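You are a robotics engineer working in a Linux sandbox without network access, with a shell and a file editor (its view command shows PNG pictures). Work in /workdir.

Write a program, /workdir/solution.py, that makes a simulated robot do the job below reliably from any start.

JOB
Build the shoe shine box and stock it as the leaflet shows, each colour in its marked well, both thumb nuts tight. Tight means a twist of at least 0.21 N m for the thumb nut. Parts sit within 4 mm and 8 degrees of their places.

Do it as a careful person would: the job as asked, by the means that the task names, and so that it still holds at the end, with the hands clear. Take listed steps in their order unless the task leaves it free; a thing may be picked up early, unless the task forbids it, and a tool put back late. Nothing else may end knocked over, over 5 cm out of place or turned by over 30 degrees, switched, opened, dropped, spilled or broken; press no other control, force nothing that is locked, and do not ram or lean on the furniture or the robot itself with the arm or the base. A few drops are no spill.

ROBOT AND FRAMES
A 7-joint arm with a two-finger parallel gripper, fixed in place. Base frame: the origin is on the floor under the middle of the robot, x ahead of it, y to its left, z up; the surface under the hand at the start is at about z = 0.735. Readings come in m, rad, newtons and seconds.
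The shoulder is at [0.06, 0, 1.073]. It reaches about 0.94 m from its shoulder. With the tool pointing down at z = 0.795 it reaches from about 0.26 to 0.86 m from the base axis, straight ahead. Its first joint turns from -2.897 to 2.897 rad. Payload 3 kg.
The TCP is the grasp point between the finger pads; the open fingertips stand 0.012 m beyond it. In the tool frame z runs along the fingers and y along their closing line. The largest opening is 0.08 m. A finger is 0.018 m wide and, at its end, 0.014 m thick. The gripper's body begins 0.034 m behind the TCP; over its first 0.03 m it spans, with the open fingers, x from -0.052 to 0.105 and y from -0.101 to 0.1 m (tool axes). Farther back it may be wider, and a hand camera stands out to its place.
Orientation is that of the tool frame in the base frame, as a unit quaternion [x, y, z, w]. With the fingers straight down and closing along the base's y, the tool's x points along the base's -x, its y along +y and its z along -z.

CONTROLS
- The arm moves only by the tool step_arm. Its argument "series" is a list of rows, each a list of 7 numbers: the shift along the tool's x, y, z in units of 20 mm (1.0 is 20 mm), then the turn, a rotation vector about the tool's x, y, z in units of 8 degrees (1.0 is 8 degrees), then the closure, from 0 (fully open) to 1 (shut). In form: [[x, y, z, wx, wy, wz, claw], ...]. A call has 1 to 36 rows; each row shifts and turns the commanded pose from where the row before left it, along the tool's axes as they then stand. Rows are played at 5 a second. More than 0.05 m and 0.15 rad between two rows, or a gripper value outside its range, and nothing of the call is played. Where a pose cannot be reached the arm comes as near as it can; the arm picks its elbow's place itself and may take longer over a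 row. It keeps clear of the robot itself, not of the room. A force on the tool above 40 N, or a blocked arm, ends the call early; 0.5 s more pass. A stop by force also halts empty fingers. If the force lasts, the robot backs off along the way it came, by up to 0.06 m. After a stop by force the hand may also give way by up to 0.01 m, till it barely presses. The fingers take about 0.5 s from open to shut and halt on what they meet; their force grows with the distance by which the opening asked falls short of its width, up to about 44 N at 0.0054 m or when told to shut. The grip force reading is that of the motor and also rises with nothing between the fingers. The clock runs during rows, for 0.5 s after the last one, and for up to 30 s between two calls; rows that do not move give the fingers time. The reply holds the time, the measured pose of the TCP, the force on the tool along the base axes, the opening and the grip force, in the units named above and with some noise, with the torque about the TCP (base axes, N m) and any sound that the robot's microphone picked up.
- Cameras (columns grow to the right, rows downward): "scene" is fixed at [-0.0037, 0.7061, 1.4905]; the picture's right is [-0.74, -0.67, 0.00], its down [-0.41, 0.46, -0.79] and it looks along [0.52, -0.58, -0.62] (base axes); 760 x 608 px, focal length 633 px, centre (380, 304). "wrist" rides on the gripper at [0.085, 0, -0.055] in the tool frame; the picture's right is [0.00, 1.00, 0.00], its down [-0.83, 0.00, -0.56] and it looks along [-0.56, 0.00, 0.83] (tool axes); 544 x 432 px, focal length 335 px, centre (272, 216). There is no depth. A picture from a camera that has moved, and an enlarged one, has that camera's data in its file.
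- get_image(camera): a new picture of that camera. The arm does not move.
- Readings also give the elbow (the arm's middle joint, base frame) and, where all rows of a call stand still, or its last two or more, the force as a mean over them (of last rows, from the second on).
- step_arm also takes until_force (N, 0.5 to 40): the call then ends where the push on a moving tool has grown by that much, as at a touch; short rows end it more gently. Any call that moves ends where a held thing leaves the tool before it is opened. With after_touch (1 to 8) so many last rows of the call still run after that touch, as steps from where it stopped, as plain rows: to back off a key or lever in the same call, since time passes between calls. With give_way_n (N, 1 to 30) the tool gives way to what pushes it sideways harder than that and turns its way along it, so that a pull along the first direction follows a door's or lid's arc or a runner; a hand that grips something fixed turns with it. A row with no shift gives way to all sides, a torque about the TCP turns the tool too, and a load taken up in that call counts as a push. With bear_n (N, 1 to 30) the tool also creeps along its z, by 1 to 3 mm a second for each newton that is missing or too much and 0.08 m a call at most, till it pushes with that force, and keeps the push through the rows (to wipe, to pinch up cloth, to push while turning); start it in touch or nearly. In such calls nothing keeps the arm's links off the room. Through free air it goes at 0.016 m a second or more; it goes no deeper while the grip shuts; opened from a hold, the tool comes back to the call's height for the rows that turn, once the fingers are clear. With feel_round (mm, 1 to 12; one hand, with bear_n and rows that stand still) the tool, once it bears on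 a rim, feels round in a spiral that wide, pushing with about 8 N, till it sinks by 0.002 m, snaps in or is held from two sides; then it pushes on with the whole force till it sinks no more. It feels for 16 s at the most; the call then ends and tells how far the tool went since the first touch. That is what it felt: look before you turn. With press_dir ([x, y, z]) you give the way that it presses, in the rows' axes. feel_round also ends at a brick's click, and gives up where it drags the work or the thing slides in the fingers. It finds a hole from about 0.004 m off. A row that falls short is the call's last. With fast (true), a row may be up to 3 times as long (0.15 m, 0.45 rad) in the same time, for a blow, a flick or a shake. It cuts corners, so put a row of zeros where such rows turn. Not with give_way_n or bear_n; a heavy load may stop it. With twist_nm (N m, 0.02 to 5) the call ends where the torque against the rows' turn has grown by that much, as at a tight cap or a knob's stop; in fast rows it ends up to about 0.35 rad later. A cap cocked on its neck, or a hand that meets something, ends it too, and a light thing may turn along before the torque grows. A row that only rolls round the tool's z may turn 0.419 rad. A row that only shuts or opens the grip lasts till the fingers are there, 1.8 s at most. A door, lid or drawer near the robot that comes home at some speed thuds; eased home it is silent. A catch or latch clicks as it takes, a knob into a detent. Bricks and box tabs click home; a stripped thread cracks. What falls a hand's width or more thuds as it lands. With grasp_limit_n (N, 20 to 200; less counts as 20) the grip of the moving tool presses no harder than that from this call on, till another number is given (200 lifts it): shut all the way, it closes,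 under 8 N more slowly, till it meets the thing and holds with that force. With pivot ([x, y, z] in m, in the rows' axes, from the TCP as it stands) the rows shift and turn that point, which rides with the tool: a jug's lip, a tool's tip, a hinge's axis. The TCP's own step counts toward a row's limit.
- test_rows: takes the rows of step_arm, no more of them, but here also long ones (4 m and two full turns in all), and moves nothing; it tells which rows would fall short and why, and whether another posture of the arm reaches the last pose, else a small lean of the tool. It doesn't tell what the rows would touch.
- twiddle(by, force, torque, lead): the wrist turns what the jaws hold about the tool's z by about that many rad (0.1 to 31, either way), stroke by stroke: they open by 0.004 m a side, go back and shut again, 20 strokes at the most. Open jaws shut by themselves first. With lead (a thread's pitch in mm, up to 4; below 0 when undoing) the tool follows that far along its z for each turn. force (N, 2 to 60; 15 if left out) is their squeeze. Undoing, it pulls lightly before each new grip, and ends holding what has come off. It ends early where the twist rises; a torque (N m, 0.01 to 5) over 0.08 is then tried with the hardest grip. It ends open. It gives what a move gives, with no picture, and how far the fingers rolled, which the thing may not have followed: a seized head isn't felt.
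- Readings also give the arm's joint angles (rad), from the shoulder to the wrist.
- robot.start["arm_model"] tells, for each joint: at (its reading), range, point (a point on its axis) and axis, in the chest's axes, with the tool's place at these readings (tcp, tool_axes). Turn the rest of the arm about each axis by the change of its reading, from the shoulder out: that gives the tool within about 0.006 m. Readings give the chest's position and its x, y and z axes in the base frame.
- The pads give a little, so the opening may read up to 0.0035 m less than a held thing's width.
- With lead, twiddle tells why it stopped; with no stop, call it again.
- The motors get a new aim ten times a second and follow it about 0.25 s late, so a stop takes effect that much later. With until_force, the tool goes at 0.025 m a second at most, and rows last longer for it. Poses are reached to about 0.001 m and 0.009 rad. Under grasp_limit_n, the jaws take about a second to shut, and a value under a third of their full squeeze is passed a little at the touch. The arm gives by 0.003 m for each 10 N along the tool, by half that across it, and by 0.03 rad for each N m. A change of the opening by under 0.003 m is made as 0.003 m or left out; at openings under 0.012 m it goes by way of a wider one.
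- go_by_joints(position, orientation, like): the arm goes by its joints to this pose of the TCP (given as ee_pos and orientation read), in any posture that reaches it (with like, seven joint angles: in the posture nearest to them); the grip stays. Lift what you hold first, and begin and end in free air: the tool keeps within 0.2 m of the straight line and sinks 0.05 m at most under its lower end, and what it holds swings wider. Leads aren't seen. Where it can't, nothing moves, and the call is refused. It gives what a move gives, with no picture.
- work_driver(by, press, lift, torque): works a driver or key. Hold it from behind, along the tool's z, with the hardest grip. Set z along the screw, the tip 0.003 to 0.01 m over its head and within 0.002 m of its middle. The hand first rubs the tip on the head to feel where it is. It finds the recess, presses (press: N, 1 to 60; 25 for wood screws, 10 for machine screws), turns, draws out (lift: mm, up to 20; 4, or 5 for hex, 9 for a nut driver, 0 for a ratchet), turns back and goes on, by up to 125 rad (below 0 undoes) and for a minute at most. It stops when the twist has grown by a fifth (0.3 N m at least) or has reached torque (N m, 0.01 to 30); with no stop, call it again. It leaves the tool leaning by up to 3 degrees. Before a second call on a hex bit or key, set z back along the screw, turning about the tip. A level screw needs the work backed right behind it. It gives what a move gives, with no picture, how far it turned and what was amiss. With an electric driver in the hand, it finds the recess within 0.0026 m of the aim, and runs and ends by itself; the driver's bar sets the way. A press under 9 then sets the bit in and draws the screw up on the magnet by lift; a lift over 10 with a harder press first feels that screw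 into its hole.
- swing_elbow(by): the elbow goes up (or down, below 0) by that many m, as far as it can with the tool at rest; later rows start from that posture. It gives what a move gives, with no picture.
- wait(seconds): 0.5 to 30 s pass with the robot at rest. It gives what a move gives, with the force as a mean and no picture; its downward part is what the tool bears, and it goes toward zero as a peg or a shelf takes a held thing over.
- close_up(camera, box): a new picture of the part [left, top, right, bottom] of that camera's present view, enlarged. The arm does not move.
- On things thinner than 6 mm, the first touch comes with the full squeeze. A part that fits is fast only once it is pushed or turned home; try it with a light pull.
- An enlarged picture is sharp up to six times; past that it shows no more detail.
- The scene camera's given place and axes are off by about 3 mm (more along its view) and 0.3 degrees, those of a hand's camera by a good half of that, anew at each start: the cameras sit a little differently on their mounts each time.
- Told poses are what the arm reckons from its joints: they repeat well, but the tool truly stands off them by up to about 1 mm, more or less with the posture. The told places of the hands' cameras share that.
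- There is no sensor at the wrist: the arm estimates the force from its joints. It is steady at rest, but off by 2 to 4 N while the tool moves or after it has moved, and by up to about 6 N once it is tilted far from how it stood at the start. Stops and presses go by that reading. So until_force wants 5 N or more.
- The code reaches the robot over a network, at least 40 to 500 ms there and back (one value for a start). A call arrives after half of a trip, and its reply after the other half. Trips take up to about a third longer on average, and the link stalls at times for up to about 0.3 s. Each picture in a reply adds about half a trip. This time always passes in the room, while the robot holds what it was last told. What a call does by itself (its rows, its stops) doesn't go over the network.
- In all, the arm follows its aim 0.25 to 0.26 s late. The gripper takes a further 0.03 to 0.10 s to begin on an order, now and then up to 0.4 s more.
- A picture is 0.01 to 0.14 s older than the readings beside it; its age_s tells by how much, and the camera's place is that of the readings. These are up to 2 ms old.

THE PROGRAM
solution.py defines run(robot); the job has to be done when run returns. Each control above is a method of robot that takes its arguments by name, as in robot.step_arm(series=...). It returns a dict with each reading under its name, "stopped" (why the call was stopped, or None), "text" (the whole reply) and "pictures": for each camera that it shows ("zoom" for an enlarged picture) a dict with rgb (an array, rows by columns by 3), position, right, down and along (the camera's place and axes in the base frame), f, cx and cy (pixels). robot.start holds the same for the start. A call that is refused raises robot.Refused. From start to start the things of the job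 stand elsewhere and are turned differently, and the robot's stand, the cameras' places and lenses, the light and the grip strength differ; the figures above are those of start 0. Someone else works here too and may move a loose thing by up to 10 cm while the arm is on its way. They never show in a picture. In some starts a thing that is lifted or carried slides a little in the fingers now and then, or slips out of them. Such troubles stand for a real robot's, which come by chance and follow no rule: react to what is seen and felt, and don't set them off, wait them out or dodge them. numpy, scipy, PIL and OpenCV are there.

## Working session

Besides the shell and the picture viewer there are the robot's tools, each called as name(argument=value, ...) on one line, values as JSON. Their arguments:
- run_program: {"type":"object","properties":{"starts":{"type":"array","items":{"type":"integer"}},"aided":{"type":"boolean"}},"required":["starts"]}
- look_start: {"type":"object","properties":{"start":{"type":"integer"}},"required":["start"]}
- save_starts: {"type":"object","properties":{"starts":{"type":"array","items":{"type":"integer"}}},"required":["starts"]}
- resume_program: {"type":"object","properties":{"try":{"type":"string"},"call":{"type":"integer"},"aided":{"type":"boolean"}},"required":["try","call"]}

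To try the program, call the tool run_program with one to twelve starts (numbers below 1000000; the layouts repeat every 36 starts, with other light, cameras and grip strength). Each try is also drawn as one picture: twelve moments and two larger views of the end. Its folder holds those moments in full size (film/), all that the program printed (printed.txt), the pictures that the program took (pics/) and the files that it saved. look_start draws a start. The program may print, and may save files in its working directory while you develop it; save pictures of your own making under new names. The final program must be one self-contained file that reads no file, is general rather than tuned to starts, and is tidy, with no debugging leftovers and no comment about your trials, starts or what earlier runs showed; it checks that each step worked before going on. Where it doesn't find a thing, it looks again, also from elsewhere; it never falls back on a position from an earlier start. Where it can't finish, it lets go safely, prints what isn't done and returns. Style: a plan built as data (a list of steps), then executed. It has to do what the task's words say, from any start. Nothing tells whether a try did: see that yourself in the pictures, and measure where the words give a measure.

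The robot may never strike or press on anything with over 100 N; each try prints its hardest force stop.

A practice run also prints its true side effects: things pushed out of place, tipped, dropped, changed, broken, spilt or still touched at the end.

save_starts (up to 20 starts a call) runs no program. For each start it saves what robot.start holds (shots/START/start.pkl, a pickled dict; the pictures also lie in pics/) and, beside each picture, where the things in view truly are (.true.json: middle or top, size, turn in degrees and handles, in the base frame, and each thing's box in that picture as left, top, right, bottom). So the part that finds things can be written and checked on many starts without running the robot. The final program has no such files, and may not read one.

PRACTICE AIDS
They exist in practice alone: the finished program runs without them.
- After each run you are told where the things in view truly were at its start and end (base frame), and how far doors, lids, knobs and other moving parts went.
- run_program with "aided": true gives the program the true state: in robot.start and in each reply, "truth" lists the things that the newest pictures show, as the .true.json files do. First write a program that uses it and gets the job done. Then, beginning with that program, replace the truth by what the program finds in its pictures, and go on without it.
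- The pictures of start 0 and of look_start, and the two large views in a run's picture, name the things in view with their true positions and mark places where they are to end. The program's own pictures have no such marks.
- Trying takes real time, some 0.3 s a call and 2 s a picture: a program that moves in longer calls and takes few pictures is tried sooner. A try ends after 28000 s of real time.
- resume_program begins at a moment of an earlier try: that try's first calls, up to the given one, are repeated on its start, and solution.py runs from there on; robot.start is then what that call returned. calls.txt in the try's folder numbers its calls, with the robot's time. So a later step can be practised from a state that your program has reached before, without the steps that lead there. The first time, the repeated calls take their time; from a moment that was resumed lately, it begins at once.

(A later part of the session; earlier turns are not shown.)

View /tmp/a.jpg

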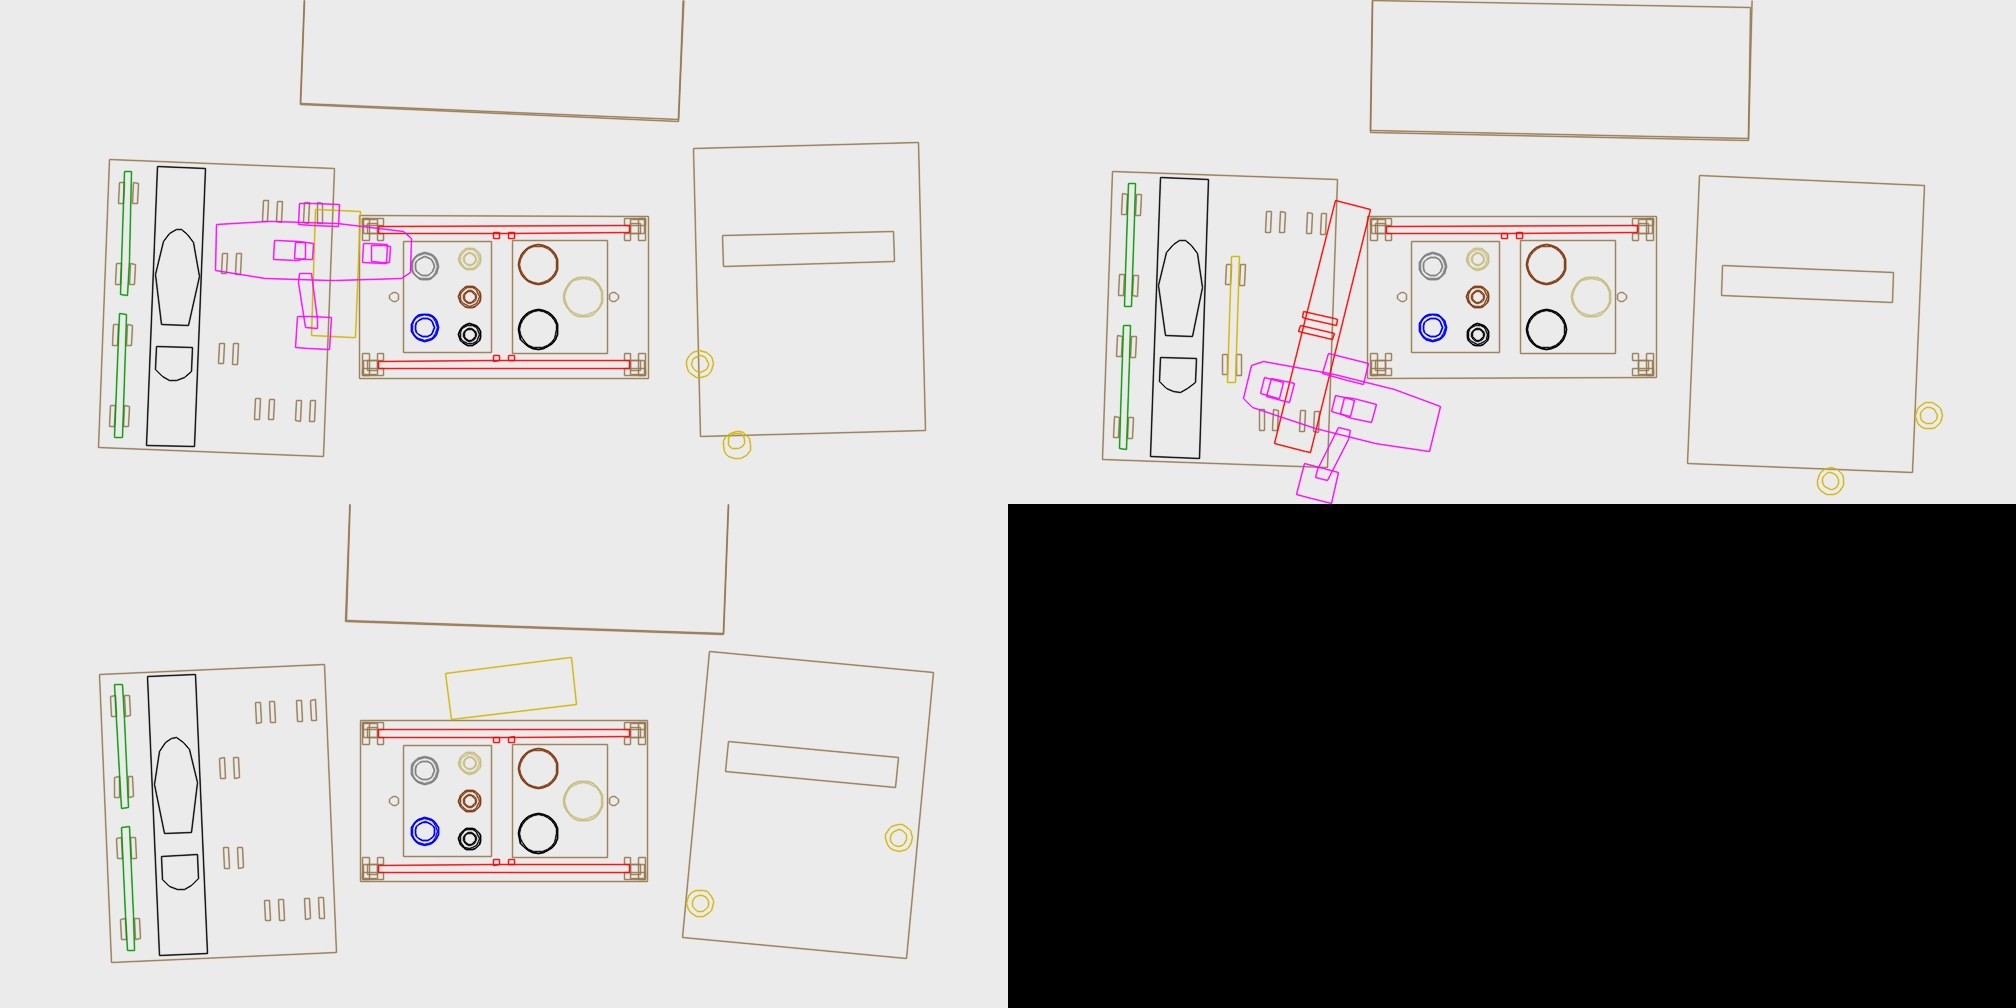

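```bash
cd /workdir; wc -l src/*.py; cat dev/build.sh; cat src/g_plan.py
```

```text
   127 src/a_head.py
   170 src/b_shapes.py
   145 src/c_arm.py
   159 src/d_sight.py
   218 src/e_search.py
   259 src/f_things.py
   405 src/g_plan.py
   349 src/h_scene.py
   462 src/i_work.py
    45 src/y_job.py
     5 src/z_run.py
  2344 total
# usage: [RESUME=state] [FIRST=n] [LAST=n] [EXTRA=file] sh dev/build.sh
cd /workdir
( cat src/[a-y]_*.py; echo "RESUME='$RESUME'; FIRST=${FIRST:-0}; LAST=${LAST:-99}; CAP=${CAP:-1300}; DROP=[$DROP]; SKIP=[$SKIP]"; cat dev/harness.py; [ -n "$EXTRA" ] && cat $EXTRA ) > solution.py
python -m py_compile solution.py


# ---------------------------------------------------------------------------------------------- planning

HIGH = TABLE + 0.19
SLACK = 3.5 * MM


def hand_points(gap):
    """Points of the hand in the tool's frame, and the room that each one takes."""
    rows = [np.column_stack([carry(T, shape.skin), np.full(len(shape.skin), 0 if shape is FINGER else 2 * MM)])
            for shape, T in [*hand_pieces(pose(), gap), (CAMERA, pose())]]
    wrist = np.array([(0, 0, -150, 48), (0, -58, -135, 40), (0, 55, -122, 18)]) * MM
    return np.concatenate([*rows, wrist])


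def part_points(shape):
    return np.column_stack([shape.skin[::3], np.zeros(len(shape.skin[::3]))])


def clearance(poses, spheres, solids, floor=TABLE, within=0.012):
    """For each pose, the least distance of its spheres (x, y, z, radius) from the floor and the solids (shape, pose)."""
    form, poses = poses.shape[:-2], poses.reshape(-1, 4, 4)
    least = np.zeros(len(poses))
    for first in range(0, len(poses), 200):
        some = poses[first:first + 200].astype(np.float32)
        x, y, z = (some[:, i, :3] @ spheres[:, :3].T.astype(np.float32) + some[:, i, 3:] for i in range(3))
        room = np.minimum(z - floor - spheres[:, 3], within)
        reach = (spheres[:, 3] + within).astype(np.float32)
        for shape, T in solids:
            corners = carry(T, shape.corners).astype(np.float32)
            low, high = corners.min(0), corners.max(0)
            at = np.nonzero((z < high[2] + reach) & (x > low[0] - reach) & (x < high[0] + reach)
                            & (y > low[1] - reach) & (y < high[1] + reach))
            points, radii = carry(inverse(T), np.column_stack([x[at], y[at], z[at]])), spheres[at[1], 3]
            for group in (radii < 5 * MM, radii >= 5 * MM):
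                if group.any():
                    where = at[0][group], at[1][group]
                    room[where] = np.minimum(room[where], shape.distance(points[group], within + radii[group].max()) - radii[group])
        least[first:first + 200] = room.min(1)
    return least.reshape(form)


def in_the_way(things, poses, spheres, margin=2 * MM):
    return [thing for thing in things if clearance(poses, spheres, [thing.solid], 0).min() < margin]


def arm_balls(chain, q):
    """The centres of balls, 52 mm in radius, that fill the wrist and the forearm."""
    tools, joints, axes = chain.forward(q)
    back = axes[:, 4] * np.sign((axes[:, 4] * (joints[:, 3] - joints[:, 4])).sum(1, keepdims=True))
    spots = np.array([(0, -20), (0, 30), (0, 78), (60, 68), (120, 45), (130, -5), (190, 0), (250, 0)]) * MM
    forearm = joints[:, None, 4] + spots @ np.stack([back, axes[:, 5]], 1)
    return np.concatenate([carry(tools, np.outer((-0.19, -0.245), Z)), forearm], 1)


def arm_clearance(chain, q, solids):
    """The least distance of the forearm and the wrist from the table and the solids."""
    return clearance(pose(arm_balls(chain, q)), np.array([[0, 0, 0, 0.052]]), solids, within=0.04).min(1)


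def way_up(tools):
    """The direction in which the open fingers leave what they straddle: upwards, and backwards too if they lean far."""
    closing, along = tools[..., :3, 1], tools[..., :3, 2]
    return unit(Z - closing * closing[..., 2:] - 0.6 * along * (along[..., 2:] > -0.68))


def rise(tools, spheres, least):
    """How far each tool has to rise for its spheres to pass over everything."""
    lowest = (tools[..., 2, :3] @ spheres[:, :3].T - spheres[:, 3]).min(-1) + tools[..., 2, 3]
    return np.maximum(HIGH - lowest, least)


def stances(chain, tools, gap, solids, lift, roll=40 * DEG):
    """The cost of standing at each tool pose, having come down from lift above it, with the closing line level to within roll."""
    form, tools = tools.shape[:-2], tools.reshape(-1, 4, 4)
    costs = np.full(len(tools), np.inf)
    ok = np.flatnonzero((tools[:, 2, 2] < -0.3) & (np.abs(tools[:, 2, 1]) < np.sin(roll)))
    room = clearance(tools[ok], hand_points(gap), solids)
    ok, room = ok[room > 0.8 * MM], room[room > 0.8 * MM]
    if len(ok):
        q, joints = chain.postures(tools[ok])
        ok, room, q, joints = (v[joints > 0.05] for v in (ok, room, q, joints))
    if len(ok):
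        above, reached = chain.solve(shifted(tools[ok], lift * way_up(tools[ok])), q, 12)
        joints, camera_low = np.minimum(joints, chain.room(above)), np.minimum(np.arcsin(tools[ok, 2, 0]), 0)
        cost = (3 * np.maximum(1 - room / (6 * MM), 0) ** 2 + 0.4 * (1 - room / 0.012) + 5 * np.maximum(1 - joints / 0.45, 0) ** 2
                + 0.03 * (q[:, 6] ** 2 + q[:, 4] ** 2) + 1 + tools[ok, 2, 2] + 2 * camera_low ** 2)
        costs[ok] = np.where(reached & (joints > 0.05) & (arm_clearance(chain, q, solids) > 5 * MM), cost, np.inf)
    return costs.reshape(form)


def pickings(chain, tools, gap, solids):
    """The same for taking a thing, which the camera has to see from above."""
    costs, sighted = np.full(tools.shape[:-2], np.inf), tools[..., 2, 0] > -0.45
    costs[sighted] = stances(chain, tools[sighted], gap, solids, 0.19)
    return costs


def column(tool):
    """The tool poses on the ways to and from this one, with open fingers and with a load."""
    return shifted(tool, np.concatenate([np.outer(np.array([0, 8, 18, 32, 50, 75, 110]) * MM, way) for way in (way_up(tool), Z)]))


def column_clear(tool, gap, solids):
    return clearance(column(tool), hand_points(gap), solids).min() > 0.5 * MM


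def placements(chain, span, hold, goals, solids, drops):
    """The cost of each hold (first axis) for putting the part at each goal, with the tool poses and drops for it."""
    tools = goals @ hold[:, None]
    costs, chosen = np.full(tools.shape[:2], np.inf), np.zeros(tools.shape[:2])
    for drop in drops:
        todo = costs > 2
        cost = stances(chain, shifted(tools[todo], drop * Z), span + 2 * SLACK, solids, 0.17) + drop / (5 * MM)
        chosen[todo] = np.where(cost < costs[todo], drop, chosen[todo])
        costs[todo] = np.minimum(cost, costs[todo])
    return costs, shifted(tools, chosen[..., None] * Z), chosen


def best_placement(costs, tools, span, solids):
    for index in np.argsort(costs)[:12]:
        if np.isfinite(costs[index]) and column_clear(tools[index], span + 2 * SLACK, solids):
            return index
    return None


# Goals are poses for a part, with their costs, the drops from which it may be let go and the grips that may bring it there.
Goals = namedtuple("Goals", "poses costs drops grips")
Move = namedtuple("Move", "cost tool end gap hold grips")


def usable_grips(kind, goals, low=-1, high=20):
    """Of the holds with costs from low to high, those that clear the part itself and point down at some goal."""
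    for width, span, holds, costs in goals.grips:
        usable = (costs > low) & (costs <= high) & ((goals.poses @ holds[:, None])[..., 2, 2].min(1) < -0.3)
        usable[usable] = clearance(holds[usable], hand_points(span + 2 * SLACK), [(kind.shape, pose())], -1) > 1.5 * MM
        if usable.any():
            yield Grips(width, span, holds[usable], costs[usable])


def best_move(chain, kind, T, grips, goals, solids, bound):
    """The cheapest move below the bound, by one of these grips, that takes a part from T to one of the goals; or None."""
    _, span, holds, hold_costs = grips
    tools, gaps = T @ kind.twins @ holds[:, None], np.minimum(span + 2 * np.array([7 * MM, SLACK]), OPEN)
    options = np.array([pickings(chain, tools, gap, solids) + extra for gap, extra in zip(gaps, (0, 1.5))])
    live = np.flatnonzero(options.min((0, 2)) + hold_costs < bound)
    if len(live) == 0:
        return None
    costs, ends, _ = placements(chain, span, holds[live], goals.poses, solids, goals.drops)
    costs += goals.costs
    totals = options[:, live] + (costs.min(1) + hold_costs[live])[:, None]
    for index in np.argsort(totals, axis=None)[:40]:
        narrow, row, turned = np.unravel_index(index, totals.shape)
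        tool = tools[live[row], turned]
        if totals.flat[index] >= bound:
            break
        end = best_placement(costs[row], ends[row], span, solids) if column_clear(tool, gaps[narrow], solids) else None
        if end is not None:
            return Move(totals.flat[index], tool, ends[row, end], gaps[narrow], holds[live[row]], grips)
    return None


def plan_pick(chain, kind, T, goals, solids):
    """The best way to take a part at T so that it can be put at one of the goals, or None. Cheap holds are weighed first."""
    best, limits = None, (-1, 1.3, 2.5, 4, 5.5, 20)
    for low, high in zip(limits, limits[1:]):
        for grips in usable_grips(kind, goals, low, high):
            best = best_move(chain, kind, T, grips, goals, solids, best.cost if best else 99) or best
        if best and best.cost < high + 1.2:
            break
    return best


def free_motions(kind, T, motions, solids):
    """The first of the motions, as far as the part at T has room for them."""
    room = clearance(shifted(np.array([pose(), *motions]) @ T, 2 * MM * Z), part_points(kind.shape), solids, 0, 2 * MM)
    return motions[np.minimum.accumulate(room[1:]) > min(room[0], 0) - 0.5 * MM]


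def turns_about(hub, angles):
    return pose(hub) @ spin(angles) @ pose(-hub)


def shoves(kind, T):
    """The ways to push a part from T: the level motions that it goes through, the spot that is pushed and the first direction."""
    axis, centre = 2 if kind.round else 0, place(T, kind.shape.middle)
    yaw, length = heading(T[:3, axis]), np.ptp(kind.shape.corners[:, axis]) * np.hypot(*T[:2, axis])
    for way in level(yaw + around(4 if length > 0.05 else 16)):
        yield pose(np.outer(np.arange(0.008, 0.125, 0.008), way)), centre, way
    for end, sense in itertools.product((1, -1), repeat=2) if length > 0.05 and not kind.round else ():
        spot, hub = centre + np.outer((0.4, -0.3), end * length * level(yaw))
        yield turns_about(hub, sense * np.arange(0.008, 0.125, 0.008) / (0.7 * length)), spot, level(yaw + end * sense * np.pi / 2)


def stroke(chain, kind, T, shove, solids, gap, heights, rolls):
    """The tool poses for as much of a shove as there is room for: first the start, then one for each motion.

    Both fingers push if the gap is shut, or else one of them; the heights are shares of the side that is pushed.
    """
    (motions, spot, way), hand, part = shove, hand_points(gap), [(kind.shape, T)]
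    motions, skin = free_motions(kind, T, motions, solids), carry(T, kind.shape.skin) - spot
    skin = skin[np.abs(skin @ np.cross(Z, way)) < 0.01]
    if len(motions) == 0 or len(skin) == 0:
        return []
    rear = skin[skin @ way < (skin @ way).min() + 4 * MM]
    swing, lean, height, roll, side = grid(around(32), np.array([0, 12, -12, 22, 32]) * DEG, heights, rolls, (1, -1) if gap else (0,))
    axes = tool_axes(heading(way) + swing, lean) @ turn(np.outer(-roll * side * DEG, X))
    tips = carry(pose(R=axes), box((-9, 9), (-7, 7) if gap else (-14, 14), (12,)) * MM)
    lowest = tips[..., 2:] < tips[..., 2:].min(1, keepdims=True) + 0.3 * MM
    lift = np.maximum(rear[:, 2].min() + height * np.ptp(rear[:, 2]), TABLE + 2 * MM - spot[2])
    starts = pose(spot + (skin @ way).min() * way + np.outer(lift, Z) - (tips * lowest).sum(1) / lowest.sum(1), axes)
    starts = starts @ pose(np.outer(side * (gap / 2 + 7 * MM), Y))
    ok = np.flatnonzero(clearance(starts, hand[::7], solids, within=MM) > -2 * MM)
    starts = shifted(starts[ok, None], np.outer(np.arange(0, -24, -1.2) * MM, way))
    apart = clearance(starts, hand[hand[:, 3] == 0][::2], part, 0, 4 * MM) > 2.5 * MM
    starts = starts[np.arange(len(ok)), apart.argmax(1)]
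    costs = stances(chain, starts, gap, solids + part, 0.19) + (np.abs(np.sin(2 * swing)) + 2 * np.abs(lean) + height)[ok]
    starts, costs = (v[np.argsort(costs)[:min(np.isfinite(costs).sum(), 40)]] for v in (starts, costs))
    tracks = shifted(starts[:, None], carry(np.array([pose(), *motions]), spot[None])[:, 0] - spot)
    tracks[:, 1:, :3, 3] += 3 * MM * (motions[:, :3, :3] @ way)
    free = np.minimum.accumulate(clearance(tracks, hand[::2], solids, within=2 * MM), 1) > MM
    for best in np.argsort(costs - free.sum(1))[:8]:
        track = tracks[best, free[best]]
        q, joints = chain.postures(track)
        track = track[np.logical_and.accumulate((joints > 0.05) & (arm_clearance(chain, q, solids) > 5 * MM))]
        if len(track) > 1 and column_clear(track[0], gap, solids + part) and column_clear(track[-1], gap, solids):
            return track
    return []


def grip_room(kind, T, goals, solids):
    """A function that tells, for poses to which a part at T may be slid, how much room the hand has to take it there."""
    options = []
    for _, span, holds, costs in usable_grips(kind, goals):
        hand, holds = hand_points(span + 3 * SLACK)[::3], (kind.twins @ holds[:, None]).reshape(-1, 4, 4)
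        tools = T @ holds
        ok = (tools[:, 2, 2] < -0.6) & (tools[:, 2, 0] > -0.3) & (np.abs(tools[:, 2, 1]) < 0.14)
        ok[ok] = clearance(tools[ok], hand, []) > 0.8 * MM
        if ok.any():
            apart = leaders(carry(tools[ok], np.array([0 * Z, 0.1 * X, 0.1 * Y])), tools[ok, 2, 0] / 2 - tools[ok, 2, 2], 0.025, 16)
            options.append((holds[ok][apart], hand))
    return lambda poses: np.max([np.full(len(poses), -1.0), *[clearance(poses[:, None] @ holds, hand, solids, 0).max(1)
                                                              for holds, hand in options]], 0)


# A push follows its track of tool poses with the fingers at a gap. If it has grips, the fingers then shut on the part.
Push = namedtuple("Push", "track gap end grips", defaults=[None])
PINCH = Grips(8 * MM, 8 * MM, None, None)


def can_place(chain, hold, goals, solids):
    return np.isfinite(placements(chain, PINCH.span, hold[None], goals.poses, solids, (0,))[0]).any()


def plan_snatch(chain, kind, T, solids):
    """The best way to take a lying stick with the fingers askew, so that it turns in them as they shut; or None."""
    if kind not in (BOTTLES, DAUBERS) or abs(T[2, 2]) > 0.4:
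        return None
    (foot, _), (top, length), yaw = kind.shape.profile[0], kind.shape.profile[-1], heading(T[:3, 2])
    spots, skews = grid(np.linspace(0.26, 0.68, 7) * length, np.outer((30, 42, 50, 55, 59), (DEG, -DEG)).ravel())
    hubs = carry(T, np.outer(spots, Z))
    turns = [turns_about(hub, np.linspace(0, skew, 6)) for hub, skew in zip(hubs, skews)]
    touches = np.outer((foot, top), np.abs(np.tan(skews))) + 9 * MM / np.cos(skews)
    costs = skews ** 2 + np.maximum(touches + 4 * MM - [spots, length - spots], 0).sum(0) / (2 * MM)
    costs -= [0.6 * len(free_motions(kind, T, some, solids)) for some in turns]
    way, flip, lean, roll, side, sink = grid(range(len(spots)), (0, np.pi), np.array([0, 10, -10, 20]) * DEG, np.array([0, 6, -6]) * DEG,
                                             np.array([0, 4, -4]) * MM, np.array([7, 4]) * MM)
    heights = np.maximum(-sink, TABLE + 2.5 * MM - hubs[way, 2]) + (12 * np.cos(lean) + 9 * np.abs(np.sin(lean))) * MM
    offsets, others = np.outer(side, level(yaw + np.pi / 2)), solids + [(kind.shape, T)]
    tools = pose(hubs[way] + offsets + np.outer(heights, Z), tool_axes(yaw + skews[way] + flip, lean)) @ spin(roll, X)
    costs = costs[way] + stances(chain, tools, OPEN, others, 0.19) + 60 * np.abs(side) + 4 * np.abs(roll) - 200 * sink
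    best = best_placement(costs, tools, OPEN - 2 * SLACK, others)
    if best is None:
        return None
    return Push(tools[[best]], OPEN, shifted(turns[way[best]][-1] @ T, offsets[best]), Grips(2 * foot, 2 * kind.shape.high[0], None, None))


def plan_righting(chain, kind, T, goals, solids):
    """The best way to straddle the upper edge of a leaning long panel, so that the shutting fingers turn it up on its foot; or None."""
    T = kind.upright(T)
    if kind not in (SIDES, DIVIDERS) or not 0.3 < T[2, 2] < 0.95:
        return None
    sense, xs = np.sign(T[2, 1]), [x for x in np.outer((24, 40, 56, 80, 110), (MM, -MM)).ravel() if abs(x) < kind.shape.high[0]]
    x, skew, bite, lean, flip, gap = grid(xs, np.array([12, 20, 28, 36]) * DEG, np.array([20, 14, 9]) * MM, np.array([0, 15, -15, 30, -30]) * DEG,
                                          (0, np.pi), (OPEN, 0.055))
    ends = T @ pose(-4 * MM * sense * Y) @ spin(-sense * skew, X) @ pose(4 * MM * sense * Y)
    holds = flat(x, 0, flip, 52 * MM * np.cos(skew) - bite) @ pose(R=tool_axes(0 * lean, lean)) @ pose(-12 * MM * Z)
    tools, others = ends @ holds, solids + [(kind.shape, T)]
    costs = 5 * skew - 200 * bite + 3 * np.abs(lean) + (x / 0.06) ** 2
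    for width in np.unique(gap):
        costs[gap == width] += stances(chain, tools[gap == width], width, others, 0.19)
    for best in np.argsort(costs)[:min(np.isfinite(costs).sum(), 30)]:
        if column_clear(tools[best], gap[best], solids) and can_place(chain, holds[best], goals, solids):
            return Push(tools[[best]], gap[best], ends[best], PINCH)
    return None


def scoop_track(T, frame, roll, last_roll, bite, twist):
    """The tool poses that tip a lying end panel up by the rim's frame, and the panel's pose once the fingers have shut.

    The lower finger starts by bite under the rim and goes deeper as the hand rolls, though the panel slides before it somewhat;
    its shutting lifts the rim the last of the way.
    """
    length, slope = carry(inverse(frame), END.corners)[:, 2].max(), np.arcsin(-(T @ frame)[2, 2])
    share, hinge = np.linspace(0, 1, 7), T @ frame @ pose(length * Z - 4 * MM * Y)
    shutting = np.arcsin(36 * MM / length)
    rising = max(np.pi / 2 - last_roll - shutting - slope, 0)
    parts = hinge @ spin(np.append(share * rising, rising + shutting), X) @ inverse(hinge) @ T
    pads = parts[:-1] @ frame @ pose(-4 * MM * Y) @ spin(np.interp(share, (0, 1), (np.pi / 2 - roll - slope, shutting)), X)
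    offsets = np.outer(np.interp(share, (0, 1), (bite, 28 * MM)) - 12 * MM, Z) + np.outer(OPEN / 2 - 2 * MM * (share == 0), Y)
    return pads @ pose(offsets) @ twist, shifted(parts[-1], 0.015 * pads[-1, :3, 2])


def plan_scoop(chain, kind, T, goals, solids):
    """The best way to get one finger under a raised edge of an end panel and tip the panel up between the fingers; or None."""
    if kind is not ENDS or abs(T[2, 1]) < 0.5:
        return None
    frames = END_RIM @ spin(np.pi * ((T @ END_RIM)[:, 2, 1] < 0))
    balance = np.abs(place(inverse(frames), 55 * MM * Z)[:, 0]) / 0.02 + 1.5 * (1 + frames[:, 2, 2])
    spot, roll, last_roll, bite, lean, flip = grid(range(len(frames)), np.array([48, 42, 35]) * DEG, np.array([60, 52]) * DEG,
                                                   np.array([24, 19, 14]) * MM, np.array([0, 18, -18]) * DEG, (0, np.pi))
    tracks, ends = map(np.array, zip(*map(scoop_track, itertools.repeat(T), frames[spot], roll, last_roll, bite, spin(lean, Y) @ spin(flip))))
    costs = balance[spot] - 10 * roll - 4 * last_roll - 350 * bite + 3 * np.abs(lean)
    costs += stances(chain, tracks[:, 0], OPEN, solids + [(END, T)], 0.19, 65 * DEG)
    live = np.isfinite(costs)
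    costs[live] += stances(chain, tracks[live, 2::2], OPEN, solids, 0.12, 65 * DEG).mean(1)
    for best in np.argsort(costs)[:min(np.isfinite(costs).sum(), 30)]:
        if column_clear(tracks[best, 0], OPEN, solids) and can_place(chain, inverse(ends[best]) @ tracks[best, -1], goals, solids):
            return Push(tracks[best], OPEN, ends[best], PINCH)
    return None


def pushes(chain, kind, T, solids):
    """Every push from T, of every length. Where the shut fingers don't get far, an open one is tried, and then its corner."""
    for shove in shoves(kind, T):
        track, gap = [], 0
        for style in ((0, (0.1, 0.5), (0,)), (OPEN, (0.1, 0.5), (0,)), (OPEN, (0.7, 0.85), (15, 30))):
            if len(track) < 6:
                track, gap = max((track, gap), (stroke(chain, kind, T, shove, solids, *style), style[0]), key=lambda pair: len(pair[0]))
        yield from (Push(track[:n + 1], gap, shove[0][n - 1] @ T) for n in range(1, len(track)))


def plan_push(chain, kind, T, goals, solids):
    """A snatch, or the first of up to three pushes after which a part at T can be taken, or else has more room; or None."""
    room_at = grip_room(kind, T, goals, solids)
    front, fallback = [[]], (room_at(T[None])[0] + 2 * MM, None)
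    for _ in range(3):
        for done in front[:5]:
            there = done[-1].end if done else T
            last = plan_snatch(chain, kind, there, solids) or plan_scoop(chain, kind, there, goals, solids)
            if last:
                return [*done, last][0]
        series = [[*done, push] for done in front for push in pushes(chain, kind, done[-1].end if done else T, solids)]
        if not series:
            break
        ends = np.array([some[-1].end for some in series])
        rooms = room_at(ends)
        merits = rooms - 0.25 * MM * np.array([sum(len(push.track) for push in some) for some in series])
        marks = carry(ends, np.array([kind.shape.low, kind.shape.high]))
        for best in leaders(marks, np.where(rooms > MM, merits, -np.inf), 0.015, 8):
            if plan_pick(chain, kind, ends[best], goals, solids):
                return series[best][0]
        fallback = max(fallback, (merits.max(), series[merits.argmax()][0]), key=lambda pair: pair[0])
        front = [series[i] for i in leaders(marks, merits, 0.02, 12)]
    return fallback[1]


def detours(chain, start, goal):
    """Series of postures from start to goal: straight, then raised and drawn in, then with the tool lifted along the way."""
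    yield [start, goal]
    for shoulder, elbow in ((0.12, 0), (0.3, 0.15), (0.3, 0), (0.5, 0.4), (0.55, 0.1), (0.8, 0.7)):
        offset = np.array([0, -shoulder, 0, elbow, 0, 0, 0])
        yield [start, start + offset, goal + offset, goal]
    way = np.linspace(start, goal, 6)
    tools = chain.forward(way)[0]
    for lift in (0.05, 0.15):
        lifts = np.maximum(tools[[0, -1], 2, 3].max() + lift - tools[:, 2, 3], 0)
        yield [start, *chain.solve(shifted(tools, np.outer(lifts, Z)), way)[0][1:-1], goal]


def route(chain, start, goal, spheres, solids, floor):
    """Postures that lead from start to goal, by the first detour that passes everything."""
    best = None
    for stops in detours(chain, start, goal):
        stops = np.clip(stops, chain.low + 0.02, chain.high - 0.02)
        path = np.concatenate([np.linspace(a, b, 3 + int(np.abs(b - a).max() / 0.06)) for a, b in zip(stops, stops[1:])])
        room = np.minimum(clearance(chain.forward(path)[0], spheres, solids, floor, 0.03), arm_clearance(chain, path, solids))
        margin = room.min() - min(0.025, 0.8 * room[0], 0.8 * room[-1], room[0] - MM, room[-1] - MM)
        if best is None or margin > best[0]:
            best = margin, stops
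        if margin >= 0:
            break
    if best[0] < -0.015:
        raise Trouble("there is no clear way for the arm")
    return [q for a, b in zip(best[1], best[1][1:]) for q in legs(chain, a, b)]


def legs(chain, a, b):
    """Splits a move of the joints till each leg keeps the tool near a straight line."""
    points = chain.forward(np.linspace(a, b, 9))[0][:, :3, 3]
    off = points - np.linspace(points[0], points[-1], 9)
    if np.linalg.norm(off, axis=1).max() < 0.1 and points[:, 2].min() > points[[0, -1], 2].min() - 0.03:
        return [b]
    return legs(chain, a, (a + b) / 2) + legs(chain, (a + b) / 2, b)
```

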